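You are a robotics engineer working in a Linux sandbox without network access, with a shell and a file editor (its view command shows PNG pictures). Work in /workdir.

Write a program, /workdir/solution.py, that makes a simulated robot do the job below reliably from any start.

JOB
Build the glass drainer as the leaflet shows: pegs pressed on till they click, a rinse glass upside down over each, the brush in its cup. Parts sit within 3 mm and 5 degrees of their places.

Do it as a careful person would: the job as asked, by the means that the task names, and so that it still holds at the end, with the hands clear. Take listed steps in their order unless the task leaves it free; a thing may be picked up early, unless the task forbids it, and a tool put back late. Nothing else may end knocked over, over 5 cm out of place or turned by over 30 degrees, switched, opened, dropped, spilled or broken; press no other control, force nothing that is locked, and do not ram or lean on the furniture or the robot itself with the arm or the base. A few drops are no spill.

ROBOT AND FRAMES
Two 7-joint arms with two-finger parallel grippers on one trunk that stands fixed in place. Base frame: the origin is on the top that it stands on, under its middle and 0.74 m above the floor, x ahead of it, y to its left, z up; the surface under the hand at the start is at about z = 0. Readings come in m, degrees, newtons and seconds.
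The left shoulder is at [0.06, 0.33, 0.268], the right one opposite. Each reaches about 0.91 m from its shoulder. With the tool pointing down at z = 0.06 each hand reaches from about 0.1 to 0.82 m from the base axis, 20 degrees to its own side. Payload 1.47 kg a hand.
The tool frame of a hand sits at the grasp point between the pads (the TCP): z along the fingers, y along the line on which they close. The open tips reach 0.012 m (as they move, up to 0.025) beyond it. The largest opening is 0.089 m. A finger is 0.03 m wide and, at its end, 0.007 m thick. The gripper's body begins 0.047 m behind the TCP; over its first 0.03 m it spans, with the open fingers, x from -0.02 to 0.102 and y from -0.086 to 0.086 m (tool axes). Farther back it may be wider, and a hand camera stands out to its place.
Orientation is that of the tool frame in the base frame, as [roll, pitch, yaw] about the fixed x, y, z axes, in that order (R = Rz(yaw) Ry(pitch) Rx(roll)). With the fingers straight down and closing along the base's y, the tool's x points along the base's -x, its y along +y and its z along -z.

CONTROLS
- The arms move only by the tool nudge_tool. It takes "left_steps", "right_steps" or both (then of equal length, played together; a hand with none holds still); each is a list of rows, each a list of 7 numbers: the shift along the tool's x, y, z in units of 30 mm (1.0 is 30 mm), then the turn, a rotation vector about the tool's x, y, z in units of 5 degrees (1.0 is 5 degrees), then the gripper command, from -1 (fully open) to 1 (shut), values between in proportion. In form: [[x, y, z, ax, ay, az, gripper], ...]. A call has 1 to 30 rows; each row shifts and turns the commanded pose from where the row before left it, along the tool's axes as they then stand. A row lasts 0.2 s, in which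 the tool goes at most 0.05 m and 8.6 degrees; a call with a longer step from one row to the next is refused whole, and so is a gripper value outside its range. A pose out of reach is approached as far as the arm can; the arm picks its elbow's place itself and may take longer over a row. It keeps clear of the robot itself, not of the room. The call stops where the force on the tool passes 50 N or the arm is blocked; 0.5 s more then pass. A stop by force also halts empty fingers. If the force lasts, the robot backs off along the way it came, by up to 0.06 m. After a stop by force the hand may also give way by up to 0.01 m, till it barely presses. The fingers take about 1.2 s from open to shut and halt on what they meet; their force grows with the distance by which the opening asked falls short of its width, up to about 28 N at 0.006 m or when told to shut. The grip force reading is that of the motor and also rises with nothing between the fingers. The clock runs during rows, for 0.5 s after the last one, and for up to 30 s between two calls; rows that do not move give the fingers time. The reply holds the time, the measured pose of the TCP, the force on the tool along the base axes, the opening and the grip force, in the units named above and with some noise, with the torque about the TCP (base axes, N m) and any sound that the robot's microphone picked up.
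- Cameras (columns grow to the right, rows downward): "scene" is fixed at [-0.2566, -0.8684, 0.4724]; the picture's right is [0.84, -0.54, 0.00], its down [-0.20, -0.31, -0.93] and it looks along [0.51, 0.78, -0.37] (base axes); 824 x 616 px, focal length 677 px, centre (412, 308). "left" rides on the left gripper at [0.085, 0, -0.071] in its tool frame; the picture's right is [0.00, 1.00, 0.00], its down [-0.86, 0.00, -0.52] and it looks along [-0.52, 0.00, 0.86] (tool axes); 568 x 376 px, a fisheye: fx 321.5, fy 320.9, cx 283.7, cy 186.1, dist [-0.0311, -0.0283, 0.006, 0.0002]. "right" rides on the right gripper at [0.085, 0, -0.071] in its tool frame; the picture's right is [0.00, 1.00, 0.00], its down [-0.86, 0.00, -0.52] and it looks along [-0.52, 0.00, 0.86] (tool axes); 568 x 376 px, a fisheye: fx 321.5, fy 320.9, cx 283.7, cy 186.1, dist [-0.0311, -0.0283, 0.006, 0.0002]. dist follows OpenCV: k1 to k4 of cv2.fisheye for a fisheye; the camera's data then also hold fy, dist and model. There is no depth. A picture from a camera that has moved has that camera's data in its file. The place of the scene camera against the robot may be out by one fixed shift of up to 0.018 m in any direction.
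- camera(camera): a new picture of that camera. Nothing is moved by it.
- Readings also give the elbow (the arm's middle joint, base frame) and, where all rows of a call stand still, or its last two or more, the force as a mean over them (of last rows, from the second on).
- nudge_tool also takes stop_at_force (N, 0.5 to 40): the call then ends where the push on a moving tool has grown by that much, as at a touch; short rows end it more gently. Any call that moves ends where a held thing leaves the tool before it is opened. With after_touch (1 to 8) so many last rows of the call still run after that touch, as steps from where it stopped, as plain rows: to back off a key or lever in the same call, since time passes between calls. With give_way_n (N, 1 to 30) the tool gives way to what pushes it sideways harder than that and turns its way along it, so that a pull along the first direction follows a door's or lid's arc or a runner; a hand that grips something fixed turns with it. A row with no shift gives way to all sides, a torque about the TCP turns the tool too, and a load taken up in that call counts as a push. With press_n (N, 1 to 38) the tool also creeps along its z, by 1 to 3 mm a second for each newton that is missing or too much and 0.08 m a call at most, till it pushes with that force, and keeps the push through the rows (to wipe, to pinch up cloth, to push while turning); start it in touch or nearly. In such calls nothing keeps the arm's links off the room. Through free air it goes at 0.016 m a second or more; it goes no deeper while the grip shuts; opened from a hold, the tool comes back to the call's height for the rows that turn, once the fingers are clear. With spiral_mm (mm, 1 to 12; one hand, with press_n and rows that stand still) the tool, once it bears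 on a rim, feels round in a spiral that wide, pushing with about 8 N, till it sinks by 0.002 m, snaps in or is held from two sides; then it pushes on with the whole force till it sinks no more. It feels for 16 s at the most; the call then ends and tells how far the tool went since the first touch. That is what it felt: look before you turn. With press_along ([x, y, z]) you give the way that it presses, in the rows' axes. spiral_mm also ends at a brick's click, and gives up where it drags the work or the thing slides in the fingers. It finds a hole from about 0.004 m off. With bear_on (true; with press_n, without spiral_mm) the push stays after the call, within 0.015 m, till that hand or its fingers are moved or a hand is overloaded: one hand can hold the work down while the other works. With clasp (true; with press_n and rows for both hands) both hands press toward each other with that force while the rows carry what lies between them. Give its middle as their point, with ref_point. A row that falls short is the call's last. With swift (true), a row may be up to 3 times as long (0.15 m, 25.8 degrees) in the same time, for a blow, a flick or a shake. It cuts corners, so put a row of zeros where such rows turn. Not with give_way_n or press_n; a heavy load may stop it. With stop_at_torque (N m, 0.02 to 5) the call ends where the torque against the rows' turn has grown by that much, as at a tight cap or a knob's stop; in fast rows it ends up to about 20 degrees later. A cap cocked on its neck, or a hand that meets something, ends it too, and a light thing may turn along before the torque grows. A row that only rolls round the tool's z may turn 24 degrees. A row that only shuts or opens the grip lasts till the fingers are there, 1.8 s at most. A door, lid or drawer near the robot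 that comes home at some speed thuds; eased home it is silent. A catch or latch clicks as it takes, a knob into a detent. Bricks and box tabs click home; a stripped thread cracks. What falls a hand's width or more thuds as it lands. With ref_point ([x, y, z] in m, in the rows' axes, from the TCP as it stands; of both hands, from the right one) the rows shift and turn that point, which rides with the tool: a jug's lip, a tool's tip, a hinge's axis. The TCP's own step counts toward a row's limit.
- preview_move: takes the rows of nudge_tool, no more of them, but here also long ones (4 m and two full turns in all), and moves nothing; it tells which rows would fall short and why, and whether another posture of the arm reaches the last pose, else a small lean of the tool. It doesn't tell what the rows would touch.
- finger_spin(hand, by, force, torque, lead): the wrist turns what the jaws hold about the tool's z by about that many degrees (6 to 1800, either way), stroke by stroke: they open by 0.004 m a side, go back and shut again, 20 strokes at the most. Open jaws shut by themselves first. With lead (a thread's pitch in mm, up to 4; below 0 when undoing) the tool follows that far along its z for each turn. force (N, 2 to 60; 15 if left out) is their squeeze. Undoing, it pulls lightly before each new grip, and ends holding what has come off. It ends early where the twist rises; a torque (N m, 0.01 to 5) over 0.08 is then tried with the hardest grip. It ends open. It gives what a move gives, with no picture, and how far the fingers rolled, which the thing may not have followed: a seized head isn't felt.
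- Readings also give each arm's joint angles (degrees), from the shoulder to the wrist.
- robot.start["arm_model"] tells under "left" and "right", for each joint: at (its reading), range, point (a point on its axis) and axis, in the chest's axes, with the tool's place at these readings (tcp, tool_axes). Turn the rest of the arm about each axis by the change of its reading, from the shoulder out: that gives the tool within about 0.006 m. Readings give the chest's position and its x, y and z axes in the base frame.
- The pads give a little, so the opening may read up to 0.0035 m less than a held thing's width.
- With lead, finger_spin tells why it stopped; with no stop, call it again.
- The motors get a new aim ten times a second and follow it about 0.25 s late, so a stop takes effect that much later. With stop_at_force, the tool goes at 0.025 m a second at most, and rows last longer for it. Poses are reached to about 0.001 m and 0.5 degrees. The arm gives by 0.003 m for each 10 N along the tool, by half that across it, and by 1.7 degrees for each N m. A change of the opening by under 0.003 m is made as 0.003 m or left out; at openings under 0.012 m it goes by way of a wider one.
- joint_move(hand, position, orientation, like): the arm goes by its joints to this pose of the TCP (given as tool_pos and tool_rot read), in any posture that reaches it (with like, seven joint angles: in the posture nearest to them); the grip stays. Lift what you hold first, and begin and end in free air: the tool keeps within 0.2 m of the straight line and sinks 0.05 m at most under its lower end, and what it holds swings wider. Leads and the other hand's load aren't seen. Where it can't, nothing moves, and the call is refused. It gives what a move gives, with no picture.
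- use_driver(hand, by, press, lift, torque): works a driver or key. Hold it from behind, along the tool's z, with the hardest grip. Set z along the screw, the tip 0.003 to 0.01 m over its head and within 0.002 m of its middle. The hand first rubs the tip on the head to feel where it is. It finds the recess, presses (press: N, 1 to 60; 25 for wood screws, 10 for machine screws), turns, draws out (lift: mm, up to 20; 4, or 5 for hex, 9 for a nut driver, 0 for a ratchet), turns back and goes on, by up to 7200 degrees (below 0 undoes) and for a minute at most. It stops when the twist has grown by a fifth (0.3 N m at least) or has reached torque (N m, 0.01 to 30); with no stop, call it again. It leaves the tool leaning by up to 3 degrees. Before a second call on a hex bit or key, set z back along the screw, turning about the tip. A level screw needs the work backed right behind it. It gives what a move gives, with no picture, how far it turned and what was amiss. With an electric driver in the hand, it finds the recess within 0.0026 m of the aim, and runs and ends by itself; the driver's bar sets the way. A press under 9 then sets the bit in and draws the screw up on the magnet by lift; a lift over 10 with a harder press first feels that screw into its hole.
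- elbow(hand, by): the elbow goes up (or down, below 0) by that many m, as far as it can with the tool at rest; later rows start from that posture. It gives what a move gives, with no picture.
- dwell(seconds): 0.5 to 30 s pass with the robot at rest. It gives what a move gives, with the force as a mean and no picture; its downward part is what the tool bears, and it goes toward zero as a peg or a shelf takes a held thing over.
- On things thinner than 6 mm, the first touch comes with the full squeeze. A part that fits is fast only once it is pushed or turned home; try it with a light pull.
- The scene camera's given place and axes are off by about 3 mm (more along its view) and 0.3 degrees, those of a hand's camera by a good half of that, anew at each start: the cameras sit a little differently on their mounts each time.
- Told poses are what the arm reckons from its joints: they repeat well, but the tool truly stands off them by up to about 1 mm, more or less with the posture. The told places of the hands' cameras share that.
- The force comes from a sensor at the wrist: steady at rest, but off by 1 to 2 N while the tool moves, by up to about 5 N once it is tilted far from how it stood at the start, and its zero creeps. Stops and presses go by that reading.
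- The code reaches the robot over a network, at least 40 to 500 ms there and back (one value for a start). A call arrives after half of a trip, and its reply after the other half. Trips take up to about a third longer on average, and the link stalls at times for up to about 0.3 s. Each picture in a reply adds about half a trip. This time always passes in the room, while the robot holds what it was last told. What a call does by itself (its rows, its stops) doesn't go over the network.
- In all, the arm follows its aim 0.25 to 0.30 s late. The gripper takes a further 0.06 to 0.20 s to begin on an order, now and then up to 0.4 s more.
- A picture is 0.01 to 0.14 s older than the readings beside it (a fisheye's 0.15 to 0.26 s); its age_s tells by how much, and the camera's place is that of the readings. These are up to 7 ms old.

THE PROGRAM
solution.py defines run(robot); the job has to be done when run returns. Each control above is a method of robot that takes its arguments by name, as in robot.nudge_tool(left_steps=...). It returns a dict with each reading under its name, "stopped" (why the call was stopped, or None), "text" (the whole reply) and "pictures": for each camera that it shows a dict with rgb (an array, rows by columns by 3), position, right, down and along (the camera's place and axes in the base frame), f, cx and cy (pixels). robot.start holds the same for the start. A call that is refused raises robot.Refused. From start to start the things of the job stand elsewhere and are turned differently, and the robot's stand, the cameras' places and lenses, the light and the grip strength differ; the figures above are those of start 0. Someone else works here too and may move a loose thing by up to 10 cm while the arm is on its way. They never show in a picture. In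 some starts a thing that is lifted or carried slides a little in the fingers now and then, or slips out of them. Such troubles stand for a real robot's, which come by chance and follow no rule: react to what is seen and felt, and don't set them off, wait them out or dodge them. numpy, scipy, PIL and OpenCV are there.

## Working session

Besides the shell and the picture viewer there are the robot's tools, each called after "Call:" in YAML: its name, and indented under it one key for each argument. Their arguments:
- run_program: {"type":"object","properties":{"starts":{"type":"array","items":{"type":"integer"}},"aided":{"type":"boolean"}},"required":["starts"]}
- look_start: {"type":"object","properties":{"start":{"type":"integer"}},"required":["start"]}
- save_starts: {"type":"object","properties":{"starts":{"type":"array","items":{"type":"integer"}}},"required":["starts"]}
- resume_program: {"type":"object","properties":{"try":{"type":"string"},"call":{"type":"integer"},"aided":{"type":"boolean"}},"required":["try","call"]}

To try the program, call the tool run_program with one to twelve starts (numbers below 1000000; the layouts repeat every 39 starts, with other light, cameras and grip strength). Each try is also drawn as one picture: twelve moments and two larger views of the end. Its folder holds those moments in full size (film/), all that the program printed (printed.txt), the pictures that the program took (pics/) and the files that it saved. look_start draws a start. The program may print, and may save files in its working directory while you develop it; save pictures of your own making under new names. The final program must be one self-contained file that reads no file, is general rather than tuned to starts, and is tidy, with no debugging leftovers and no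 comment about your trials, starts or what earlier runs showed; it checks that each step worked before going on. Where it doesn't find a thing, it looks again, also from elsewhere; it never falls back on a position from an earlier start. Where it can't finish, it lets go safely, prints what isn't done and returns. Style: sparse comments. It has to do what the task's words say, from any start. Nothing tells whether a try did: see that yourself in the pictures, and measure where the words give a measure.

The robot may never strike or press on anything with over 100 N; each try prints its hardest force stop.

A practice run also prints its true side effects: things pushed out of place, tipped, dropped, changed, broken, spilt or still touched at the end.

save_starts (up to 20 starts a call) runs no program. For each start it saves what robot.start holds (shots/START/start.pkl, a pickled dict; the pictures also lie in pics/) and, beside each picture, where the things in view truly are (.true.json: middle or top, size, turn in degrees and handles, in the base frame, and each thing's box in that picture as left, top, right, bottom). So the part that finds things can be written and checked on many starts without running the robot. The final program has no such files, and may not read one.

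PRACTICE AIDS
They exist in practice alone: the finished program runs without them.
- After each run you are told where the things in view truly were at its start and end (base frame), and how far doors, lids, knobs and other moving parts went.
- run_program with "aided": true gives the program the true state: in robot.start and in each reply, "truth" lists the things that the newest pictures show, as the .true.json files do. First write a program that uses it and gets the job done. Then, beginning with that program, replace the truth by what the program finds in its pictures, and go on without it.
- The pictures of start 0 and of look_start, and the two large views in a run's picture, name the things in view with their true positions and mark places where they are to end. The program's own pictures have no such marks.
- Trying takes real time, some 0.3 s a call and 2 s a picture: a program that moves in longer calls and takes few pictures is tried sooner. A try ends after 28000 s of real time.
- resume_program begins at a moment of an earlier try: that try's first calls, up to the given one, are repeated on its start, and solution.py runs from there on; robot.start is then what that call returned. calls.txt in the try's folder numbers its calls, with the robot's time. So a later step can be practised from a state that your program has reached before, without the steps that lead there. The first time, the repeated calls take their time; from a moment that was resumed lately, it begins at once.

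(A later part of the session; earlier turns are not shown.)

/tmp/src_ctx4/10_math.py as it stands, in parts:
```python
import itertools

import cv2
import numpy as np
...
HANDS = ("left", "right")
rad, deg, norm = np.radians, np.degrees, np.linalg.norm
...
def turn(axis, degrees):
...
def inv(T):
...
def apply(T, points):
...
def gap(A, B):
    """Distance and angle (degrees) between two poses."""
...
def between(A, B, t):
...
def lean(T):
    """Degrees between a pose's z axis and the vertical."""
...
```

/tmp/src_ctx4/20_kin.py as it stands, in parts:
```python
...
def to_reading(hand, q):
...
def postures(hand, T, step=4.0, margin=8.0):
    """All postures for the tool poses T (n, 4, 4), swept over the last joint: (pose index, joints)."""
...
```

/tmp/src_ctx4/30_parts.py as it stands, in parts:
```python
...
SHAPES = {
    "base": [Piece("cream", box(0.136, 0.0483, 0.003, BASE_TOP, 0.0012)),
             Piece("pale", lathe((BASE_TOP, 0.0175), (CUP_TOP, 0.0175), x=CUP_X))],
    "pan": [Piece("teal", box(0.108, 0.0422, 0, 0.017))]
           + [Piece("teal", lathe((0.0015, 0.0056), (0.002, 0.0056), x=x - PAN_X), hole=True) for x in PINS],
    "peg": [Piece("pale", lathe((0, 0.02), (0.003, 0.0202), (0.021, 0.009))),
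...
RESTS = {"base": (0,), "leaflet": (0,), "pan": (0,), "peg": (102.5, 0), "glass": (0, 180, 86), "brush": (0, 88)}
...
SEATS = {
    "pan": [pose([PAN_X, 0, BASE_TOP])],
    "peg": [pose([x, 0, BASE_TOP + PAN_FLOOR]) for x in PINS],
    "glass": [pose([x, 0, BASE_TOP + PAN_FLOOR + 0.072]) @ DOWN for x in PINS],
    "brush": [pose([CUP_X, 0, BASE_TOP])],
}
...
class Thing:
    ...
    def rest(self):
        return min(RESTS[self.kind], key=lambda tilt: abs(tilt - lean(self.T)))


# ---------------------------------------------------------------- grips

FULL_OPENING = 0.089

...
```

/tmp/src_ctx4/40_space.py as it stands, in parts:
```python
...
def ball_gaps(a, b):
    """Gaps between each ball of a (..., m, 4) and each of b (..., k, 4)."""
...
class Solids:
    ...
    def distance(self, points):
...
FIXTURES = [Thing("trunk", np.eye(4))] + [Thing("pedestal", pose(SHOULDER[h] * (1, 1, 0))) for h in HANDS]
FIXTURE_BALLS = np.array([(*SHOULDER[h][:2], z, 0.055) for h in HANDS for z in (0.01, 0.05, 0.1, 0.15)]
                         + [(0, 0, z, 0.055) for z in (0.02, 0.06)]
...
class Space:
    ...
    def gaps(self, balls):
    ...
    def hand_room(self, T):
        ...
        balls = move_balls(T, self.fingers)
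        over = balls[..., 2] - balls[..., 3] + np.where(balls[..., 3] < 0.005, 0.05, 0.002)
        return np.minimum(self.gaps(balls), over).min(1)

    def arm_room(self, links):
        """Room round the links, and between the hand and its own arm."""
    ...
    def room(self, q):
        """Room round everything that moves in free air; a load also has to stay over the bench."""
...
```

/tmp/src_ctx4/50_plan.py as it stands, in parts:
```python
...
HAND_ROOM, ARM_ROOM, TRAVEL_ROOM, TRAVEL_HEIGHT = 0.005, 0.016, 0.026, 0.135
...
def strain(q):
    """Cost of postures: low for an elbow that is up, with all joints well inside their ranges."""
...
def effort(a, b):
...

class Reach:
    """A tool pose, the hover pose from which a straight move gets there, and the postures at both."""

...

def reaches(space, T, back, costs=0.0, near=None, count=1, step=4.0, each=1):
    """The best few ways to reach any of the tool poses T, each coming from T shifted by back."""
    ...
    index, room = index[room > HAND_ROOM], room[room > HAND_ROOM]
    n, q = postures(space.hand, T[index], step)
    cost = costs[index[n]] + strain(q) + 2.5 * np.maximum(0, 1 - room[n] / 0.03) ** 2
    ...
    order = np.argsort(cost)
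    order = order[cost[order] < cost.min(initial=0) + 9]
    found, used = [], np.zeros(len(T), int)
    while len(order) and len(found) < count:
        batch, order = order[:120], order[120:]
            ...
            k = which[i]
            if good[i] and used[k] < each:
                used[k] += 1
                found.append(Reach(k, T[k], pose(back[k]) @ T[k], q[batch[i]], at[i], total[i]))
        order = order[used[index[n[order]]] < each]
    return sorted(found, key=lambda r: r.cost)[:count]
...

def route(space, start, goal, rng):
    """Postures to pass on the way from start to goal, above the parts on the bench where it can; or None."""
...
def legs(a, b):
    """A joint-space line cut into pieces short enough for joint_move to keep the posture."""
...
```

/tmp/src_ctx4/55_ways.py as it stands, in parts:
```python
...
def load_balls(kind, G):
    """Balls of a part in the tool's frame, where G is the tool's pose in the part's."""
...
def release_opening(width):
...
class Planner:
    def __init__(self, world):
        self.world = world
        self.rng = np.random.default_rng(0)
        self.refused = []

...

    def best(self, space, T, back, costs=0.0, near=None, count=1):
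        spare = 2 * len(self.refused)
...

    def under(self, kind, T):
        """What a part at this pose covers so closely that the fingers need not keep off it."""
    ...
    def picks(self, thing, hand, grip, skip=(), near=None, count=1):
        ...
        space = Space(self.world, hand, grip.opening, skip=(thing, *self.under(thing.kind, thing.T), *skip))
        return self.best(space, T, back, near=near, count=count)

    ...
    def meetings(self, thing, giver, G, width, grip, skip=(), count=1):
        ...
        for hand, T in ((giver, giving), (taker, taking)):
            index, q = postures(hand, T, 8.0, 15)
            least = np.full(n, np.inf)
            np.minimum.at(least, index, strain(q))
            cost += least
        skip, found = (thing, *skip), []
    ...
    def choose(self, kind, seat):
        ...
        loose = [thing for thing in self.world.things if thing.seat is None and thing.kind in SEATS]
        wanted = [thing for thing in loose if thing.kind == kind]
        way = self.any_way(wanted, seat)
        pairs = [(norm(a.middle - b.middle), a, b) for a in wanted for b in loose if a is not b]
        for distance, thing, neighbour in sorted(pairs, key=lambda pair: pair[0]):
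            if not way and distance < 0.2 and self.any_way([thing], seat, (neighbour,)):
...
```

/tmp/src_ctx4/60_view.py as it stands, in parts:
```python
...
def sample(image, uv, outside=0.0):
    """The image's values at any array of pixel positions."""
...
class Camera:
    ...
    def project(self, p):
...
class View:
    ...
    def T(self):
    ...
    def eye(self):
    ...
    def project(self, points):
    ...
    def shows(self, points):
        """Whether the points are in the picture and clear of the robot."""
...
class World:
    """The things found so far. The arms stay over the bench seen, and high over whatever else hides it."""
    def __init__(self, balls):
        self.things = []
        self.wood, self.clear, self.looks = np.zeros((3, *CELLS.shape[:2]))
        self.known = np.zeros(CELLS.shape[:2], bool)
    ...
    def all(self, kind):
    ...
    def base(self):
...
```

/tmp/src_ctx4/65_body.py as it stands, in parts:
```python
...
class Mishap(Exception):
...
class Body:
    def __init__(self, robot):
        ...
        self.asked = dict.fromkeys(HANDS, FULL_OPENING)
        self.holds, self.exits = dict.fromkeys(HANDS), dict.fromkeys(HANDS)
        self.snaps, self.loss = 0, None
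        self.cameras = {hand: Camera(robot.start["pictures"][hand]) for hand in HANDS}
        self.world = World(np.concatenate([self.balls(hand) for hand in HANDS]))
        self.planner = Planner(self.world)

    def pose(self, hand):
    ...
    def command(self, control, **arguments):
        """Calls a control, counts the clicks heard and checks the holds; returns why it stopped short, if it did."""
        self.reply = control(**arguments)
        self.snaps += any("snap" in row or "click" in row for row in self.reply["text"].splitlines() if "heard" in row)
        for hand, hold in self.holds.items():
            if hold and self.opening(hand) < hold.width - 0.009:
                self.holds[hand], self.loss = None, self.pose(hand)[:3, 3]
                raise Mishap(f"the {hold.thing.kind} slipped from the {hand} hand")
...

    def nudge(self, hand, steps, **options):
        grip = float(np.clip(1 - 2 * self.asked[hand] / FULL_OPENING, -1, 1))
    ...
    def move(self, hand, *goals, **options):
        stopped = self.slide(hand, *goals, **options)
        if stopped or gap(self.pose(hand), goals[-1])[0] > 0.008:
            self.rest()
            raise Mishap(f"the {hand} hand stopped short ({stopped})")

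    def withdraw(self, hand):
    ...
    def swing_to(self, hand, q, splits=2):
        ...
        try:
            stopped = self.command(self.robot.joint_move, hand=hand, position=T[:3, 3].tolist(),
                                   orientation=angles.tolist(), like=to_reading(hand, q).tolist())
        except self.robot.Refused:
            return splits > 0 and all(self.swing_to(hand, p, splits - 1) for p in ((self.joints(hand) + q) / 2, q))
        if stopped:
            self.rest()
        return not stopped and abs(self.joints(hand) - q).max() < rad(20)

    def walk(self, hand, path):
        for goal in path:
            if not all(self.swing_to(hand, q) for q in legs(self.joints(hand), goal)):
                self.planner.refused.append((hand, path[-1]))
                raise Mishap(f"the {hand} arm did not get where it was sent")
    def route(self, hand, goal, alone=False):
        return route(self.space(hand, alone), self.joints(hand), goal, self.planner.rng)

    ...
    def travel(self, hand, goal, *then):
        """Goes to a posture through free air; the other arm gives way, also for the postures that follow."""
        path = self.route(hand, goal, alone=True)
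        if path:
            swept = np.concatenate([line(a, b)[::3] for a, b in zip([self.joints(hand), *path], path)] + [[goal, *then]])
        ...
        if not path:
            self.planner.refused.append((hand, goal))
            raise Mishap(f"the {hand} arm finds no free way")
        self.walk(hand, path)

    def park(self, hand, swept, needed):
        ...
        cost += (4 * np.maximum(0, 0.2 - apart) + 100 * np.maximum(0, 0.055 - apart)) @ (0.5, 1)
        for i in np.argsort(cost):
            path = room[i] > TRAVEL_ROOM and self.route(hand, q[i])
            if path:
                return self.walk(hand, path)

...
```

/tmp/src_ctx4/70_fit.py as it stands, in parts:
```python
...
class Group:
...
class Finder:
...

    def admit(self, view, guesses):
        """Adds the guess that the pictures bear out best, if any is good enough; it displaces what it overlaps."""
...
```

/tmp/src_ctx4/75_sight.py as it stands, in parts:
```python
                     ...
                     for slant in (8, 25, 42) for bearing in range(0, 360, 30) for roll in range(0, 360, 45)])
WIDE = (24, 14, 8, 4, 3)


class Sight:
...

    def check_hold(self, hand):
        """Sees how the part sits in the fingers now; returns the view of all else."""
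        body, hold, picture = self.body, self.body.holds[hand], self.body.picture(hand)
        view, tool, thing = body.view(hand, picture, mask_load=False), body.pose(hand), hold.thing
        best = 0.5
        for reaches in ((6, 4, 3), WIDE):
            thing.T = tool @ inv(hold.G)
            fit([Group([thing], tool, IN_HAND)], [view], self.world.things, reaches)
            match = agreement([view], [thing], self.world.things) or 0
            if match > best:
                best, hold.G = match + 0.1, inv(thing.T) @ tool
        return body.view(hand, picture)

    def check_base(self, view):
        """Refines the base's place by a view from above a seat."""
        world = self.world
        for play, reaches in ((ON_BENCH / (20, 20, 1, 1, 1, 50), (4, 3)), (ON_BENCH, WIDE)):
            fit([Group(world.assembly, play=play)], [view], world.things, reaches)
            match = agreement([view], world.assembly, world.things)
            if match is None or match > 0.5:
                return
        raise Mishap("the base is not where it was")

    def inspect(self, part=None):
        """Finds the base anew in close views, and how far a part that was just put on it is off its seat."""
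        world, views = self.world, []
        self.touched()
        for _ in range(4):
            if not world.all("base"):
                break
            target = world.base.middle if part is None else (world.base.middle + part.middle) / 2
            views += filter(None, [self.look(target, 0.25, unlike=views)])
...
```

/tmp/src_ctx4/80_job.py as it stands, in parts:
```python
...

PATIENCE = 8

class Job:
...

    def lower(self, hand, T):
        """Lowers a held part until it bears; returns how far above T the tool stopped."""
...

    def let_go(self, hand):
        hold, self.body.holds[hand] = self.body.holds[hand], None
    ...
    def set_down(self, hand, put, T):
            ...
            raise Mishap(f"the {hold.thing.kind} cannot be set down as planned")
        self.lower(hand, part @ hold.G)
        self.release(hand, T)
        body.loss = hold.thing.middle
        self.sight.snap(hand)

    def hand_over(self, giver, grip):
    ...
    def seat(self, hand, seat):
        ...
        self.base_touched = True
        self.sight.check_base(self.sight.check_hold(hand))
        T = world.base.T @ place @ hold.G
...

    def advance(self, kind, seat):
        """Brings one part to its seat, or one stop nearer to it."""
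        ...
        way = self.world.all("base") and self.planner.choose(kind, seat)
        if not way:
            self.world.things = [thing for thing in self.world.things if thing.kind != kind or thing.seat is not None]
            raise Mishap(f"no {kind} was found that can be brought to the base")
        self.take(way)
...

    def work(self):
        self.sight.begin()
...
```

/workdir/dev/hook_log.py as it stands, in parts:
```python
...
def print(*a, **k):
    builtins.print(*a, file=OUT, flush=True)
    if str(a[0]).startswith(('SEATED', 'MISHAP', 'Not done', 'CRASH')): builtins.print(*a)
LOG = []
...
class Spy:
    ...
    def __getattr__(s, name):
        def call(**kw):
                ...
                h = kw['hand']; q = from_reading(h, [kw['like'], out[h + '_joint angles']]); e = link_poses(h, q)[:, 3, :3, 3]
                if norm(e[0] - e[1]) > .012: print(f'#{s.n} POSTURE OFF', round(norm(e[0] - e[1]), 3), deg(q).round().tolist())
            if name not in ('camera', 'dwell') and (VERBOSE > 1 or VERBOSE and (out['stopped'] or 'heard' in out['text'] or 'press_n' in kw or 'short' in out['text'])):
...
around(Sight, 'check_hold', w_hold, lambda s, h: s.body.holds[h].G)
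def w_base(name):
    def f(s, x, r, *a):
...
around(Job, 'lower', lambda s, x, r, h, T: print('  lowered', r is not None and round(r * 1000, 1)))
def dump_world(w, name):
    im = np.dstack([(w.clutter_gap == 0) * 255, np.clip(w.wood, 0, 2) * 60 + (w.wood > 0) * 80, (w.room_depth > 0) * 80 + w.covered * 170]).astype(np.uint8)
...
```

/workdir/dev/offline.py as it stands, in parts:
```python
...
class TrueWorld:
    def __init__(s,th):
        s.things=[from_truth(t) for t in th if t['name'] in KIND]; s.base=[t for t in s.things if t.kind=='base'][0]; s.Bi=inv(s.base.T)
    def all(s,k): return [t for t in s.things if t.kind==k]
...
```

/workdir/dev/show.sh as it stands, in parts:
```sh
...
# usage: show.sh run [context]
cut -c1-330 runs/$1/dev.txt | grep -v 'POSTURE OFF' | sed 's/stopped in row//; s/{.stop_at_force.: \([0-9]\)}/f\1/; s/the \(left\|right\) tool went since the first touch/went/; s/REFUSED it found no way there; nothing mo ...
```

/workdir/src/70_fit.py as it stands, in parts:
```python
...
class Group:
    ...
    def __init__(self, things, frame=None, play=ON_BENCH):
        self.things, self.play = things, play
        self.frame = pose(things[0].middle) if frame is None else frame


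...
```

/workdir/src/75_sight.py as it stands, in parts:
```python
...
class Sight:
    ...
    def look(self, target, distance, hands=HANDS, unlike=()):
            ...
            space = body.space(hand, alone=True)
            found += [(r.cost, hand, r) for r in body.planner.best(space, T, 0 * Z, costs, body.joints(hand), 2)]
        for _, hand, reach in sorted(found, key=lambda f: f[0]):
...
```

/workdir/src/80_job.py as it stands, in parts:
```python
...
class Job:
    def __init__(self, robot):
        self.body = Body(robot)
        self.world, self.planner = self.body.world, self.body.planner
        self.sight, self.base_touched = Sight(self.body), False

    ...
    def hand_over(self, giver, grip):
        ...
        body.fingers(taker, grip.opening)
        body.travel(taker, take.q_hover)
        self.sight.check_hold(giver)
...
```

```bash
cd /workdir && python3 - <<'E'
import re
def sub(f, a, b, n=1):
    s=open(f).read(); assert s.count(a)>=1, (f,a); assert n==0 or s.count(a)==n,(f,a,s.count(a)); open(f,'w').write(s.replace(a,b))

# 1 round standing things have no heading
sub('src/30_parts.py','''        return min(RESTS[self.kind], key=lambda tilt: abs(tilt - lean(self.T)))
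''','''        return min(RESTS[self.kind], key=lambda tilt: abs(tilt - lean(self.T)))

    @property
    def has_heading(self):
        return self.kind in ("leaflet", "base", "pan") or self.rest not in (0, 180)
''')
sub('src/70_fit.py','''        self.things, self.play = things, play
        self.frame = pose(things[0].middle) if frame is None else frame
''','''        self.things, self.frame, self.play = things, frame, play
        if frame is None:
            self.frame, self.play = pose(things[0].middle), play * (1, 1, 1, 1, 1, things[0].has_heading)
''')

# 2 refusals
sub('src/60_view.py','''        self.things = []
''','''        self.things, self.refused = [], []
''')
sub('src/50_plan.py','''class Reach:''','''def untried(world, hand, q):
    """Whether the postures differ from all that the arm has failed to reach."""
    failed = np.array([posture for h, posture in world.refused if h == hand]).reshape(-1, 7)
    return (effort(q[:, None], failed) > 0.3).all(1)


class Reach:''')
sub('src/50_plan.py','''    order = order[cost[order] < cost.min(initial=0) + 9]
    found, used = [], np.zeros(len(T), int)
''','''    order = order[(cost[order] < 9) & untried(space.world, space.hand, q[order])]
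    found, used = [], np.zeros(len(T), bool)
''')
sub('src/50_plan.py',', count=1, step=4.0, each=1):',', count=1):')
sub('src/50_plan.py','postures(space.hand, T[index], step)','postures(space.hand, T[index])')
sub('src/50_plan.py','''            if good[i] and used[k] < each:
                used[k] += 1
''','''            if good[i] and not used[k]:
                used[k] = True
''')
sub('src/50_plan.py','order = order[used[index[n[order]]] < each]','order = order[~used[index[n[order]]]]')
s=open('src/55_ways.py').read()
a=s.index('        self.rng = np.random.default_rng(0)\n        self.refused'); b=s.index('    def under(')
s=s[:a]+'\n'+s[b:]
s=s.replace('self.best(','reaches(')
s=s.replace('''            index, q = postures(hand, T, 8.0, 15)
            least = np.full(n, np.inf)
            np.minimum.at(least, index, strain(q))
''','''            index, q = postures(hand, T, 8.0, 15)
            least = np.full(n, np.inf)
            np.minimum.at(least, index, strain(q) + 9 * ~untried(self.world, hand, q))
''')
s=s.replace('''        wanted = [thing for thing in loose if thing.kind == kind]
        way = self''','''        wanted = [thing for thing in loose if thing.kind == kind]
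        place = Thing(kind, self.world.base.T @ SEATS[kind][seat]).middle
        wanted = [thing for thing in wanted if norm(thing.middle - place) < 0.03] or wanted
        way = self''')
open('src/55_ways.py','w').write(s)
sub('src/75_sight.py','body.planner.best(','reaches(')
sub('dev/offline.py',"s.things=[from_truth","s.refused=[]; s.things=[from_truth")

sub('src/40_space.py','''        over = balls[..., 2] - balls[..., 3] + np.where(balls[..., 3] < 0.005, 0.05, 0.002)
        return np.minimum(self.gaps(balls), over).min(1)
''','''        over = balls[..., 2] - balls[..., 3] + np.where(balls[..., 3] < 0.005, 0.05, 0.002)
        own = FIXED.distance(balls[..., :3]) - balls[..., 3] - 0.025
        return np.min([self.gaps(balls), over, own], 0).min(1)
''')
sub('src/40_space.py','''FIXTURE_BALLS = ''','''FIXED = Solids(FIXTURES)
FIXTURE_BALLS = ''')

# body
sub('src/65_body.py','''        self.holds, self.exits = dict.fromkeys(HANDS), dict.fromkeys(HANDS)
''','''        self.holds, self.exits = dict.fromkeys(HANDS), dict.fromkeys(HANDS)
        self.aims = {hand: self.joints(hand) for hand in HANDS}
''')
sub('src/65_body.py','''        self.planner = Planner(self.world)
''','''        self.rng = np.random.default_rng(0)
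''')
sub('src/65_body.py','self.planner.rng','self.rng')
sub('src/65_body.py','''        self.reply = control(**arguments)
''','''        try:
            self.reply = control(**arguments)
        except self.robot.Refused:
            return "refused"
''')
sub('src/65_body.py','''    def nudge(self''','''    def fail(self, hand, what):
        self.world.refused.append((hand, self.aims[hand]))
        self.rest()
        raise Mishap(f"the {hand} arm {what}")

    def nudge(self''')
sub('src/65_body.py','''        stopped = self.slide(hand, *goals, **options)
        if stopped or gap(self.pose(hand), goals[-1])[0] > 0.008:
            self.rest()
            raise Mishap(f"the {hand} hand stopped short ({stopped})")
''','''        if self.slide(hand, *goals, **options) or gap(self.pose(hand), goals[-1])[0] > 0.008:
            self.fail(hand, "stopped short")
''')
s=open('src/65_body.py').read()
a=s.index('        try:\n            stopped = self.command(self.robot.joint_move'); b=s.index('    def route(')
s=s[:a]+'''        stopped = self.command(self.robot.joint_move, hand=hand, position=T[:3, 3].tolist(),
                               orientation=angles.tolist(), like=to_reading(hand, q).tolist())
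        if stopped == "refused" and splits:
            return all(self.swing_to(hand, p, splits - 1) for p in ((self.joints(hand) + q) / 2, q))
        return not stopped and norm(self.balls(hand) - self.balls(hand, q[None]), axis=1).max() < 0.05

    def walk(self, hand, path):
        for goal in path:
            if not all(self.swing_to(hand, q) for q in legs(self.joints(hand), goal)):
                self.fail(hand, "did not get where it was sent")

'''+s[b:]
s=s.replace('''        path = self.route(hand, goal, alone=True)
''','''        self.aims[hand] = (goal, *then)[-1]
        path = self.route(hand, goal, alone=True)
''').replace('''            self.planner.refused.append((hand, goal))
            raise Mishap(f"the {hand} arm finds no free way")
''','''            self.fail(hand, "finds no free way")
''').replace('''        for i in np.argsort(cost):
            path = room[i] > TRAVEL_ROOM and self.route(hand, q[i])
            if path:
''','''        for i in np.argsort(cost + 9 * ~untried(self.world, hand, q))[:12]:
            path = room[i] > TRAVEL_ROOM and self.route(hand, q[i])
            if path:
                self.aims[hand] = q[i]
''')
open('src/65_body.py','w').write(s)
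sub('src/80_job.py','''        self.world, self.planner = self.body.world, self.body.planner
''','''        self.world, self.planner = self.body.world, Planner(self.body.world)
''')
sub('src/80_job.py','body.travel(taker, take.q_hover)','body.travel(taker, take.q_hover, take.q)')
E
grep -n "planner\|cost\[order\] <" src/65_body.py src/75_sight.py src/50_plan.py
```

```text
src/50_plan.py:48:    order = order[(cost[order] < 9) & untried(space.world, space.hand, q[order])]
```

```bash
cd /workdir && grep -h -B2 'press<' runs/015_*/dev.txt | grep -v '^--' | sed 's/stopped in row//; s/the \(left\|right\) tool went since the first touch/went/' | cut -c1-260 | grep -A1 lowered | grep -v '^--' | paste - - | awk '{$3="";$4="";$5="";$6="";$7="";print}' | cut -c1-260 | head -40; grep -h -B3 'press<' runs/015_start0/dev.txt | cut -c1-200 | head -12
```

```text
lowered 14.1      {'press_n': 30, 'spiral_mm': 4} p[0.2575, -0.2498, 0.0751] F[0.4, 0.4, 1.1] w0.0166 went: [0.0, -0.0001, -0.0128] heard: snap 3 (left hand): it sank and bears again, or is held from two sides
lowered 14.6      {'press_n': 30, 'spiral_mm': 4} p[0.255, -0.1796, 0.0761] F[0.0, 0.4, 0.6] w0.0166 went: [0.0002, 0.0002, -0.0121] heard: snap 3 (left hand): it sank and bears again, or is held from two sides
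lowered 15.1      {'press_n': 30, 'spiral_mm': 4} p[0.2526, -0.1099, 0.0761] F[0.1, 0.1, 0.4] w0.0166 went: [-0.0001, 0.0, -0.0124] heard: snap 3 (left hand): it sank and bears again, or is held from two sides
lowered 24.5      {'press_n': 8, 'spiral_mm': 4} p[0.2631, -0.3136, 0.1331] F[-0.6, -0.5, 0.4] w0.0317 went: [0.0016, -0.0002, -0.0266] 3 (right hand): it sank and bears again, or is held from two sides
lowered 14.2      {'press_n': 30, 'spiral_mm': 4} p[0.3619, 0.2068, 0.0765] F[0.5, -0.2, 1.0] w0.0168 went: [-0.0001, -0.0006, -0.0118] heard: snap 3 (left hand): it sank and bears again, or is held from two sides
lowered 15.7      {'press_n': 30, 'spiral_mm': 4} p[0.4116, 0.2562, 0.077] F[0.9, -0.1, 1.1] w0.0168 went: [-0.0004, -0.0001, -0.0118] heard: snap 3 (left hand): it sank and bears again, or is held from two sides
lowered 13.6      {'press_n': 30, 'spiral_mm': 4} p[0.4609, 0.3058, 0.0765] F[0.6, 0.5, 0.9] w0.0168 went: [0.0, -0.0001, -0.0115] heard: snap 3 (left hand): it sank and bears again, or is held from two sides
lowered 25.8      {'press_n': 8, 'spiral_mm': 4} p[0.3137, 0.1574, 0.1339] F[-0.3, 0.2, 1.0] w0.0316 went: [-0.0025, -0.0037, -0.0259] 3 (right hand): it sank and bears again, or is held from two sides
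lowered 15.6      {'press_n': 30, 'spiral_mm': 4} p[0.3625, 0.1361, 0.0743] F[-0.1, -0.6, 0.7] w0.0167 went: [0.0002, 0.0003, -0.0141] heard: snap 3 (left hand): it sank and bears again, or is held from two sides
lowered 15.4      {'press_n': 30, 'spiral_mm': 4} p[0.4107, 0.1844, 0.0767] F[0.6, 0.0, 0.0] w0.0167 went: [-0.0003, 0.0003, -0.0129] heard: snap 3 (left hand): it sank and bears again, or is held from two sides
lowered 14.2      {'press_n': 30, 'spiral_mm': 4} p[0.4604, 0.2346, 0.0766] F[0.4, -0.2, 0.6] w0.0167 went: [-0.0001, 0.0, -0.0125] heard: snap 3 (right hand): it sank and bears again, or is held from two sides
lowered 10.6      {'press_n': 30, 'spiral_mm': 4} p[0.4286, -0.2707, 0.0762] F[0.1, 0.1, 1.1] w0.0167 went: [-0.0001, 0.0001, -0.0124] heard: snap 3 (left hand): it sank and bears again, or is held from two sides
lowered 14.8      {'press_n': 30, 'spiral_mm': 4} p[0.3775, -0.2223, 0.0754] F[-0.8, -0.2, 0.9] w0.0167 went: [0.0, 0.0, -0.0119] heard: snap 3 (right hand): it sank and bears again, or is held from two sides
lowered 14.7      {'press_n': 30, 'spiral_mm': 4} p[0.3278, -0.1751, 0.0753] F[-0.2, -1.1, 1.2] w0.0167 went: [0.0001, -0.0005, -0.0133] heard: snap 3 (left hand): it sank and bears again, or is held from two sides
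  #127 base moved [0.6, -0.8, 0.0] 0.1deg match 0.89 err[-0.4, -0.5, -15.0] 0.1deg
#129 t225 nudge l lower<seat {'stop_at_force': 4} p[0.2575, -0.2495, 0.0898] F[-0.3, 0.3, 0.8] w0.0166 stopped in row 6 (left hand): touch
  lowered 14.1
#130 t229 nudge l press<seat {'press_n': 30, 'spiral_mm': 4} p[0.2575, -0.2498, 0.0751] F[0.4, 0.4, 1.1] w0.0166 the left tool went since the first touch: [0.0, -0.0001, -0.0128] heard: snap stopped i
--
  #206 base moved [-0.0, 0.2, 0.0] 0.0deg match 0.86 err[-0.4, -0.6, -15.0] 0.1deg
#208 t380 nudge l lower<seat {'stop_at_force': 4} p[0.2547, -0.1796, 0.0907] F[-0.2, -0.1, 0.3] w0.0166 stopped in row 6 (left hand): touch
  lowered 14.6
#209 t384 nudge l press<seat {'press_n': 30, 'spiral_mm': 4} p[0.255, -0.1796, 0.0761] F[0.0, 0.4, 0.6] w0.0166 the left tool went since the first touch: [0.0002, 0.0002, -0.0121] heard: snap stopped 
--
  #293 base moved [-0.3, 0.1, 0.0] 0.1deg match 0.86 err[-0.6, -0.5, -15.0] 0.1deg
#295 t530 nudge l lower<seat {'stop_at_force': 4} p[0.2525, -0.1097, 0.0912] F[-0.6, 0.0, -0.2] w0.0166 stopped in row 6 (left hand): touch
```

```bash
cd /workdir && python3 - <<'E'
def sub(f, a, b):
    s=open(f).read(); assert s.count(a)==1,(f,a,s.count(a)); open(f,'w').write(s.replace(a,b))
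sub('src/65_body.py','''        for i in np.argsort(cost + 9 * ~untried(self.world, hand, q))[:12]:
            path = room[i] > TRAVEL_ROOM and self.route(hand, q[i])
''','''        for i in np.argsort(cost):
            path = room[i] > TRAVEL_ROOM and untried(self.world, hand, q[i:i + 1])[0] and self.route(hand, q[i])
''')
sub('src/70_fit.py','''    def admit(self''','''    def relocate(self, view, things):
        """Searches a view for things that were shifted as one."""
        centre = things[0].middle * (1, 1, 0)
        points = np.concatenate([apply(t.T, piece.inner) for t in things for piece in SHAPES[t.kind] if not piece.hole])
        colours = meet(things, view.eye, points - view.eye)[1]

        def score(poses):
            uv = view.project((points - centre) @ poses[:, :3, :3].swapaxes(1, 2) + poses[:, None, :3, 3])
            return sum(sample(view.colours[colour], uv[:, colours == colour], 0.4).sum(1) for colour in set(colours))

        shift = self.search(score, centre + self.rng.uniform(-1, 1, (3000, 3)) * (0.13, 0.13, 45), 0.06) @ pose(-centre)
        for thing in things:
            thing.T = shift @ thing.T

    def admit(self''')
s=open('src/75_sight.py').read()
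s=s[:s.index('    def check_hold')]+'''    def check_hold(self, hand):
        """Sees how the part sits in the fingers now; returns the view of all else."""
        body, hold, picture = self.body, self.body.holds[hand], self.body.picture(hand)
        view, tool, thing = body.view(hand, picture, mask_load=False), body.pose(hand), hold.thing
        best, seen = 0.5, hold.G
        for reaches in ((6, 4, 3), WIDE):
            thing.T = tool @ inv(hold.G)
            fit([Group([thing], tool, IN_HAND)], [view], self.world.things, reaches)
            match = agreement([view], [thing], self.world.things) or 0
            if match > best:
                best, seen = match + 0.1, inv(thing.T) @ tool
        # A small shift is as likely the camera's error as a slide.
        shift = norm(load_balls(thing.kind, seen) - body.load(hand), axis=1).max()
        hold.G = inv(between(inv(hold.G), inv(seen), np.interp(shift, (0.002, 0.004), (0.5, 1))))
        return body.view(hand, picture)

    def track_base(self, views):
        """Fits the base, with all that is on it, to the views; returns whether they agree, or None if too little shows."""
        assembly = self.world.assembly
        before = [thing.T for thing in assembly]
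        for play, reaches in ((ON_BENCH / (20, 20, 1, 1, 1, 50), (4, 3)), (ON_BENCH, WIDE), (None, None)):
            if play is None:
                self.finder.relocate(views[-1], assembly)
            fit([Group(assembly, play=ON_BENCH if play is None else play)], views, self.world.things, reaches or WIDE)
            match = agreement(views, assembly, self.world.things)
            if match is None or match > 0.5:
                return match
        for thing, T in zip(assembly, before):
            thing.T = T
        return False
'''
E
sed -n '/def check_hold/,$p' src/75_sight.py | head -5
```

```text
    def check_hold(self, hand):
        """Sees how the part sits in the fingers now; returns the view of all else."""
        body, hold, picture = self.body, self.body.holds[hand], self.body.picture(hand)
        view, tool, thing = body.view(hand, picture, mask_load=False), body.pose(hand), hold.thing
        best = 0.5
```

```bash
cd /workdir && python3 - <<'E'
def sub(f, a, b):
    s=open(f).read(); assert s.count(a)==1,(f,a,s.count(a)); open(f,'w').write(s.replace(a,b))
s=open('src/75_sight.py').read()
s=s[:s.index('    def check_hold')]+'''    def check_hold(self, hand):
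        """Sees how the part sits in the fingers now; returns the view of all else."""
        body, hold, picture = self.body, self.body.holds[hand], self.body.picture(hand)
        view, tool, thing = body.view(hand, picture, mask_load=False), body.pose(hand), hold.thing
        best, seen = 0.5, hold.G
        for reaches in ((6, 4, 3), WIDE):
            thing.T = tool @ inv(hold.G)
            fit([Group([thing], tool, IN_HAND)], [view], self.world.things, reaches)
            match = agreement([view], [thing], self.world.things) or 0
            if match > best:
                best, seen = match + 0.1, inv(thing.T) @ tool
        # A small shift is as likely the camera's error as a slide.
        shift = norm(load_balls(thing.kind, seen) - body.load(hand), axis=1).max()
        hold.G = inv(between(inv(hold.G), inv(seen), np.interp(shift, (0.002, 0.004), (0.5, 1))))
        return body.view(hand, picture)

    def check_base(self, view):
        """Refines the base's place by a view from above a seat."""
        world = self.world
        for play, reaches in ((ON_BENCH / (20, 20, 1, 1, 1, 50), (4, 3)), (ON_BENCH, WIDE)):
            fit([Group(world.assembly, play=play)], [view], world.things, reaches)
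            match = agreement([view], world.assembly, world.things)
            if match is None or match > 0.5:
                return
        raise Mishap("the base is not where it was")

    def check_parts(self, views):
        """Strikes out the parts that are not on the base; a glass that is off its place counts as loose."""
        things = self.world.things
        for part in self.world.assembly[1:]:
            fills = [filled for shown, filled in (filling(view, part, things) for view in views) if shown > 0.35]
            if len(fills) > 1 and max(fills) < 0.25:
                things.remove(part)
            elif len(fills) > 1 and part.kind == "glass":
                seated = part.T
                fit([Group([part], play=ON_BENCH / 2)], views, things)
                if gap(part.T, seated)[0] > OFF_PLACE and (agreement(views, [part], things) or 0) > 0.6:
                    part.seat = None
                else:
                    part.T = seated

    def inspect(self, near=None):
        """Finds the base anew in close views and checks what is on it."""
        world = self.world
        self.touched()
        for _ in range(3):
            views = []
            for _ in range(2):
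                for base in world.all("base"):
                    target = base.middle if near is None else (base.middle + near.middle) / 2
                    views += filter(None, [self.look(target, 0.25, unlike=views)])
            if not world.all("base"):
                break
            if views:
                fit([Group(world.assembly)], views, world.things, WIDE)
                if (agreement(views, world.assembly, world.things) or 0) > 0.5:
                    return self.check_parts(views)
            view = self.look(world.base.middle, 0.4)
            if view and world.all("base"):
                self.finder.relocate(view, world.assembly)
        raise Mishap("the base is not where it was")
'''
s=s.replace("WIDE = (24, 14, 8, 4, 3)\n","WIDE = (24, 14, 8, 4, 3)\nOFF_PLACE = 0.0025\n")
open('src/75_sight.py','w').write(s)

s=open('src/80_job.py').read()
a=s.index('    def lower('); b=s.index('    def let_go(')
s=s[:a]+'''    def height(self, hand, T):
        return self.body.pose(hand)[2, 3] - T[2, 3]

    def lower(self, hand, T):
        """Lowers a held part toward the tool pose T until it bears."""
        body = self.body
        body.exits[hand] = pose(self.height(hand, T) * Z) @ T
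        self.sight.touched()
        body.move(hand, body.exits[hand])
        for height, pace, force in ((0.032, 0.01, 4), (0.004, 0.01, 4), (-0.004, 0.001, 3)):
            if body.slide(hand, pose(height * Z) @ T, pace=pace, stop_at_force=force):
                break

    def insert(self, hand, T, clicks):
        """Lowers a held part onto its seat and presses where it has to; returns whether it is home."""
        body, snaps = self.body, self.body.snaps
        presses = [dict(press_n=30, spiral_mm=4), dict(press_n=38, spiral_mm=4)]
        if not clicks:
            presses = [dict(press_n=7), dict(press_n=8, spiral_mm=4)]
        self.lower(hand, T)
        for press in presses:
            if body.snaps == snaps if clicks else self.height(hand, T) > 0.003:
                rows = [np.eye(4)] * (3 if "spiral_mm" in press else 15)
                body.nudge(hand, rows, press_along=(-T[2, :3]).tolist(), **press)
        if clicks:
            return body.snaps > snaps or self.height(hand, T) < 0.001
        return self.height(hand, T) < 0.003

'''+s[b:]
s=s.replace('''        self.lower(hand, part @ hold.G)
        self.release(hand, T)
''','''        self.lower(hand, part @ hold.G)
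        if self.height(hand, part @ hold.G) > 0.012:
            body.fail(hand, f"met something under the {hold.thing.kind}")
        self.release(hand, T)
''')
a=s.index('        self.sight.check_base(self.sight.check_hold(hand))'); b=s.index('    def advance(')
s=s[:a]+'''        for _ in range(3):
            self.sight.check_base(self.sight.check_hold(hand))
            T = world.base.T @ place @ hold.G
            if not self.fits(hand, T, put.T, release_opening(hold.width), self.planner.under(kind, world.base.T @ place)):
                raise Mishap(f"the {kind} cannot be put on as planned")
            if self.insert(hand, T, clicks=kind == "peg"):
                break
            body.withdraw(hand)
        else:
            raise Mishap(f"the {kind} did not go home")
        self.release(hand, world.base.T @ place, seat)
        body.loss = thing.middle
        self.sight.inspect(thing)
        self.base_touched = False

'''+s[b:]
s=s.replace('''        if not way:
            self.world.things =''','''        if not way:
            self.world.refused.clear()
            self.world.things =''')
s=s[:s.index('    def work(')]+'''    def build(self):
        """Fills the seats in order; returns the last mishap if it has to give up."""
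        failures, trouble, fewest = 0, None, len(self.open_seats())
        while (self.open_seats() or trouble) and failures < PATIENCE:
            try:
                if trouble:
                    self.recover()
                trouble = None
                for kind, seat in self.open_seats()[:1]:
                    self.advance(kind, seat)
                failures += 0.25
            except Mishap as mishap:
                failures, trouble = failures + 1, mishap
            if len(self.open_seats()) < fewest:
                failures, fewest = 0, len(self.open_seats())
                self.world.refused.clear()
        return trouble

    def let_down(self, hand):
        """Lowers a held part straight down until it bears, and leaves it there."""
        body = self.body
        body.exits[hand] = T = body.pose(hand)
        body.slide(hand, pose(-T[2, 3] * Z) @ T, pace=0.015, stop_at_force=4)
        if body.holds[hand]:
            self.let_go(hand)
        body.withdraw(hand)

    def stand_clear(self):
        body = self.body
        for _ in range(3):
            with suppress(Mishap):
                self.free_hands()
        for hand in HANDS:
            with suppress(Mishap):
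                if body.holds[hand]:
                    self.let_down(hand)
                parts = np.array([(*thing.middle, 0.06) for thing in self.world.assembly]).reshape(-1, 4)
                if ball_gaps(body.balls(hand), parts).min(initial=1) < 0.08:
                    body.park(hand, parts, parts)

    def work(self):
        self.sight.begin()
        trouble = self.build()
        self.stand_clear()
        if self.open_seats():
            left = ", ".join(f"{kind} {KIT[kind] - seat}" for kind, seat in self.open_seats())
            print(f"Not done: {left} ({trouble or 'it would not stay in place'})")
        else:
            print(f"The drainer is built, but not checked: {trouble}" if trouble else "The drainer is built.")


def run(robot):
    Job(robot).work()
'''
open('src/80_job.py','w').write(s)
sub('src/10_math.py','import itertools\n','import itertools\nfrom contextlib import suppress\n')

sub('dev/hook_log.py',"if norm(e[0] - e[1]) > .012:","if norm(e[0] - e[1]) > .03 or abs(q[0] - q[1]).max() > rad(15):")
sub('dev/hook_log.py',"'Not done', 'CRASH'","'Not done', 'CRASH', 'The drainer'")
s=open('dev/hook_log.py').read()
a=s.index("def w_base(name):"); b=s.index("def dump_world")
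s=s[:a]+'''def truth_of(body, t):
    c = [o for o in body.robot.last.get('truth') or [] if KIND.get(o['name']) == t.kind]
    return min(c, key=lambda o: norm(o['centre'] - t.middle)) if c else None
def w_base(s, x, r, v):
    if x is not None and s.world.all('base'):
        B = s.world.base
        print(f'  #{s.body.robot.n} base moved', mm(x, B.T), 'match', np.round(agreement([v], s.world.assembly, s.world.things) or -1, 2), err(s.body, B, B.T))
around(Sight, 'check_base', w_base, lambda s, *a: s.world.base.T)
def w_parts(s, views):
    w = s.world; B = w.base; out = []
    for t in w.assembly:
        if t.kind == 'glass':
            T = t.T; fit([Group([t], play=ON_BENCH / 2)], views, w.things); d = (t.T - T)[:3, 3] @ B.T[:3, :3]; t.T = T
            o, p = truth_of(s.body, t), truth_of(s.body, Thing('peg', B.T @ SEATS['peg'][t.seat]))
            out.append('g%d %s' % (t.seat, (d[:2] * 1000).round(1).tolist()) + (' true %s' % (((np.array(o['centre']) - p['centre']) @ B.T[:3, :3])[:2] * 1000).round(1).tolist() if o and p else ''))
    print(f'  #{s.body.robot.n} inspect match %.2f' % agreement(views, w.assembly, w.things), err(s.body, B, B.T), *out)
    return list(w.assembly)
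around(Sight, 'check_parts', lambda s, x, r, v: [print('MISHAP unseated', t.kind, t in s.world.things) for t in x if t not in s.world.assembly], w_parts)
around(Finder, 'relocate', lambda s, x, r, v, t: print('MISHAP relocated', mm(x, t[0].T)), lambda s, v, t: t[0].T)
around(Job, 'lower', lambda s, x, r, h, T: print('  lowered', round(s.height(h, T) * 1000, 1)))
around(Job, 'insert', lambda s, x, r, h, T, **k: print('  inserted', r, round(s.height(h, T) * 1000, 1)))
around(Job, 'clasp', lambda s, x, r, h, t, *a: print(f'  #{s.body.robot.n} t{s.body.reply["time"]:.0f} clasp', t.kind, s.body.opening(h), s.body.pose(h)[:3, 3].round(3)))
def w_mishap(self, text):
    Exception.__init__(self, text); print('MISHAP', text)
Mishap.__init__ = w_mishap
'''+s[b:]
open('dev/hook_log.py','w').write(s)
E
dev/build.sh log; sed -n '/def advance/,/def open_seats/p' src/80_job.py
```

```text
2064 solution.py
    def advance(self, kind, seat):
        """Brings one part to its seat, or one stop nearer to it."""
        if "base" in self.sight.missing() or all(thing.seat is not None for thing in self.world.all(kind)):
            self.sight.search()
        way = self.world.all("base") and self.planner.choose(kind, seat)
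        if not way:
            self.world.refused.clear()
            self.world.things = [thing for thing in self.world.things if thing.kind != kind or thing.seat is not None]
            raise Mishap(f"no {kind} was found that can be brought to the base")
        self.take(way)
        if way.stop:
            return self.set_down(way.hand, *way.stop)
        if way.second:
            self.hand_over(way.hand, way.second)
        self.seat(other(way.hand) if way.second else way.hand, seat)

    def put_away(self, hand):
        hold, near = self.body.holds[hand], self.body.joints(hand)
        stops = [stop for rest in RESTS[hold.thing.kind]
                 for stop in self.planner.stops(hold.thing, hand, hold.G, hold.width, rest, near=near, count=2)]
        if not stops:
            raise Mishap(f"there is no room to set the {hold.thing.kind} down")
        self.set_down(hand, *min(stops, key=lambda stop: stop[0].cost))

    def free_hands(self):
        body = self.body
        for hand in HANDS:
            if not body.holds[hand] and body.asked[hand] == 0:
                body.fingers(hand, release_opening(body.opening(hand)))
            body.withdraw(hand)
        for hand in HANDS:
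            if body.holds[hand]:
                self.put_away(hand)

    def recover(self):
        body = self.body
        self.free_hands()
        self.sight.touched()
        if body.loss is not None and self.sight.missing():
            self.sight.look(body.loss * (1, 1, 0), 0.3)
        if self.sight.missing():
            self.sight.search(body.loss)
        if self.base_touched:
            self.sight.inspect()
            self.base_touched = False

    def open_seats(self):
```

```bash
cd /workdir && sed -i 's/^PATIENCE = 8/PATIENCE = 12/' src/80_job.py && grep -h SEATED runs/015_*/dev.txt; cat > dev/reloc.py <<'E'
import sys; sys.path.insert(0,'/workdir/dev')
from data import *
rng=np.random.default_rng(1); import time
for r in ('015_start2','015_start29','015_start0','015_start20'):
    L=entries(r); res=[]; t0=time.time()
    for l in [l for l in L if 'inspect' in l['who']][::2]:
        v=view_of(l); w=World.__new__(World); w.things=things_of(l); asm=w.assembly
        fit([Group(asm)],[v],w.things,WIDE); B=w.base.T.copy(); c=pose(w.base.middle)
        a=rng.uniform(0,7); S=pose(rng.uniform(.04,.1)*np.array([np.cos(a),np.sin(a),0]))@c@turn(2,rng.uniform(-30,30))@inv(c)
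        for t in asm: t.T=S@t.T
        Finder(w).relocate(v,asm); g=gap(B,w.base.T)
        fit([Group(asm)],[v],w.things,WIDE); res.append('%d:%.0f>%.0f(%.2f)'%(len(asm),g[0]*1000,gap(B,w.base.T)[0]*1000,agreement([v],asm,w.things) or -1))
    print(r,*res,'%.0fs'%(time.time()-t0))
E
python3 dev/reloc.py
```

```text
SEATED 8 calls 481 pictures 77 wall 1643 cpu 154
SEATED 8 calls 696 pictures 121 wall 2329 cpu 195
SEATED 8 calls 443 pictures 70 wall 1499 cpu 109
SEATED 8 calls 807 pictures 121 wall 2674 cpu 227
015_start2 2:11>0(0.96) 3:2>0(0.92) 4:9>0(0.95) 5:7>0(0.94) 6:2>0(0.92) 7:4>0(0.92) 8:6>0(0.87) 8:5>0(0.89) 8:8>0(0.89) 8:8>0(0.89) 8:5>0(0.90) 9:3>0(0.88) 7s
015_start29 1:4>0(0.92) 2:9>0(0.93) 3:7>0(0.95) 4:6>0(0.91) 5:6>0(0.94) 6:5>0(0.94) 7:0>0(0.87) 8:3>0(0.89) 8:5>0(0.85) 8:4>0(0.85) 9:13>0(0.85) 5s
015_start0 2:3>0(0.92) 3:10>0(0.91) 4:13>0(0.89) 5:6>0(0.91) 6:7>0(0.88) 7:22>0(0.86) 8:9>0(0.81) 9:3>0(0.84) 3s
015_start20 2:8>0(0.96) 3:9>0(0.93) 4:14>0(0.90) 5:5>0(0.95) 6:7>0(0.90) 7:3>0(0.88) 8:2>0(0.92) 9:4>0(0.84) 3s
```

```bash
cd /workdir && (timeout 570 python3 dev/offline.py 2 16 20 21 29 0 > /tmp/o1.txt 2>&1 &) ; sleep 5; echo started
```

```text
started
```

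```bash
sleep 300; cat /tmp/o1.txt
```

```text
2 45s pa:l0(0.1) pe:l35>67(2.2) pe:l0(0.9) pe:l35>67(2.3) pe:l0(0.9) pe:l24>67(2.6) pe:l0(1.0) gl:r0H0(0.0) gl:r0H0(0.2) gl:r29H0(2.2) br:r0(0.0)
16 48s pa:l0(1.8) pe:l35>67(2.6) pe:l0(1.5) pe:l0>0(4.2) pe:l14>69(4.0) pe:l0(1.4) peg:FAIL gl:l0H0(0.0) gl:l0H0(0.0) gl:r0H0(0.2) br:r0(0.2)
20 37s pa:l0(0.0) pe:l24>67(2.8) pe:l0(0.9) pe:l24>67(3.0) pe:l0(1.2) pe:r14>69(4.2) pe:l0(0.9) gl:l0H0(0.0) gl:l0H0(0.0) gl:r0H0(0.0) br:r0(0.4)
21 48s pa:l0(0.1) pe:l24>67(3.3) pe:l0(0.9) pe:l35>49(4.0) pe:l0(0.9) pe:r0>0(4.4) pe:r14>69(3.8) pe:l0(1.0) gl:l0H0(0.0) gl:r0H0(0.0) gl:r0H0(0.7) br:l0(0.0)
29 55s pa:l14(6.0) pe:r14>69(3.0) pe:l0(0.9) pe:r24>67(2.9) pe:r0(0.9) pe:l0>0(2.5) pe:l24>67(2.4) pe:l0(0.9) gl:r0H14(1.5) gl:r0H0(0.0) gl:r14H0(0.8) br:r0(0.0)
0 38s pa:r0(2.4) pe:r24>67(2.3) pe:l0(0.9) pe:l15>15(3.3) pe:r14>69(2.9) pe:l0(0.9) peg:FAIL gl:r0H0(0.0) gl:r0H0(0.2) gl:l14H0(1.8) br:r0(1.2)
```

```bash
cd /workdir && cat dev/top.py; python3 - <<'E'
import sys; sys.path.insert(0,'/workdir/dev')
from layouts import things
for s in range(39):
    th=things(s); 
    n=[sum(t['name']==k for t in th) for k in ('drying peg','rinse glass','glass brush','drip pan','drainer base')]
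    if n!=[3,3,1,1,1]: print(s,n)
for s in (0,16): print([(t['name'][-5:],t['centre'],t['yaw']) for t in things(s)])
E
```

```text
def top(things,name=None,centre=(.3,0),sc=700,size=800,extra=()):
    im=np.full((size,size,3),235,np.uint8)
    P=lambda p: np.round(np.stack([size/2-(p[...,1]-centre[1])*sc,size/2-(p[...,0]-centre[0])*sc],-1)).astype(np.int32)
    col=dict(pale=(150,150,150),cream=(150,210,220),teal=(140,140,0),green=(60,190,60),tan=(40,120,190),solid=(200,200,200))
    for t in sorted(things,key=lambda t:t.middle[2]):
        for p in SHAPES[t.kind]: cv2.fillConvexPoly(im,cv2.convexHull(P(apply(t.T,p.points))),col[p.colour])
    for b in FIXTURE_BALLS: cv2.circle(im,tuple(P(b[:3]).tolist()),int(b[3]*sc),(60,60,60),1)
    for b in extra: cv2.circle(im,tuple(P(b[:3]).tolist()),int(b[3]*sc),(0,0,255),1)
    if name: cv2.imwrite('/workdir/view/'+name,im)
    return im
7 [3, 2, 1, 1, 1]
17 [3, 3, 1, 1, 0]
[('p pan', [0.108, 0.174, 0.009], 4.0), ('glass', [0.414, -0.245, 0.036], 41.0), ('glass', [0.346, -0.406, 0.036], 0.0), ('glass', [0.2, -0.418, 0.036], 141.0), ('brush', [0.306, -0.473, 0.06], -98.0), ('g peg', [0.144, -0.118, 0.014], 128.0), ('g peg', [0.383, -0.137, 0.014], 91.0), ('g peg', [0.145, 0.052, 0.014], 164.0), ('aflet', [0.593, -0.293, 0.133], -89.0), (' base', [0.26, -0.2, 0.024], -90.0)]
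[('p pan', [0.305, 0.486, 0.009], 54.0), ('glass', [0.213, 0.287, 0.036], 4.0), ('glass', [0.105, -0.158, 0.036], 173.0), ('glass', [0.266, 0.003, 0.036], 134.0), ('brush', [0.037, 0.138, 0.06], -90.0), ('g peg', [0.531, 0.391, 0.014], -4.0), ('g peg', [0.348, 0.109, 0.014], -60.0), ('g peg', [0.156, 0.198, 0.014], -75.0), ('aflet', [0.533, 0.034, 0.133], -128.0), (' base', [0.255, 0.17, 0.024], -135.0)]
```

```bash
cd /workdir && cat > /tmp/t.py <<'E'
import sys; sys.path.insert(0,'/workdir/dev')
from data import *
from layouts import things
exec(open('/workdir/dev/top.py').read())
ims=[label(top([from_truth(t) for t in things(s) if t['name'] in KIND],centre=(.25,0),sc=600,size=700),str(s)) for s in (0,16)]
tile(ims,2,'t.jpg')
E
python3 /tmp/t.py; grep -E 'way|advance|MISHAP' runs/015_start0/dev.txt | head -24
```

```text
== #50 t81 advance ('pan', 0)
  way right pan [0.11  0.173 0.009] tilt 0  cost 0.7
== #79 t145 advance ('peg', 2)
  way right peg [ 0.383 -0.137  0.014] tilt 15 stop [0.4  0.02] cost 2.9
== #105 t188 advance ('peg', 2)
  way left peg [0.399 0.021 0.028] tilt 0  cost 0.9
== #138 t238 advance ('peg', 1)
  way left peg [ 0.144 -0.119  0.014] tilt 0 stop [0.39 0.03] cost 3.1
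== #163 t302 advance ('peg', 1)
  way left peg [ 0.401 -0.     0.014] tilt 15 stop [0.4 0. ] cost 2.9
== #185 t342 advance ('peg', 1)
  way left peg [ 0.404 -0.001  0.028] tilt 0  cost 0.9
== #217 t393 advance ('peg', 0)
  way left peg [0.145 0.052 0.014] tilt 15 stop [0.36 0.06] cost 3.5
== #241 t444 advance ('peg', 0)
  way right peg [0.339 0.08  0.014] tilt 15 stop [0.4 0. ] cost 2.9
== #271 t493 advance ('peg', 0)
  way left peg [0.398 0.004 0.028] tilt 0  cost 0.9
== #304 t544 advance ('glass', 2)
  way right glass [ 0.414 -0.246  0.036] tilt 0 second cost 0.0
== #352 t635 advance ('glass', 1)
  way right glass [ 0.346 -0.407  0.036] tilt 0 second cost 0.1
== #403 t721 advance ('glass', 0)
  way left glass [ 0.2   -0.419  0.036] tilt 15 second cost 1.1
```

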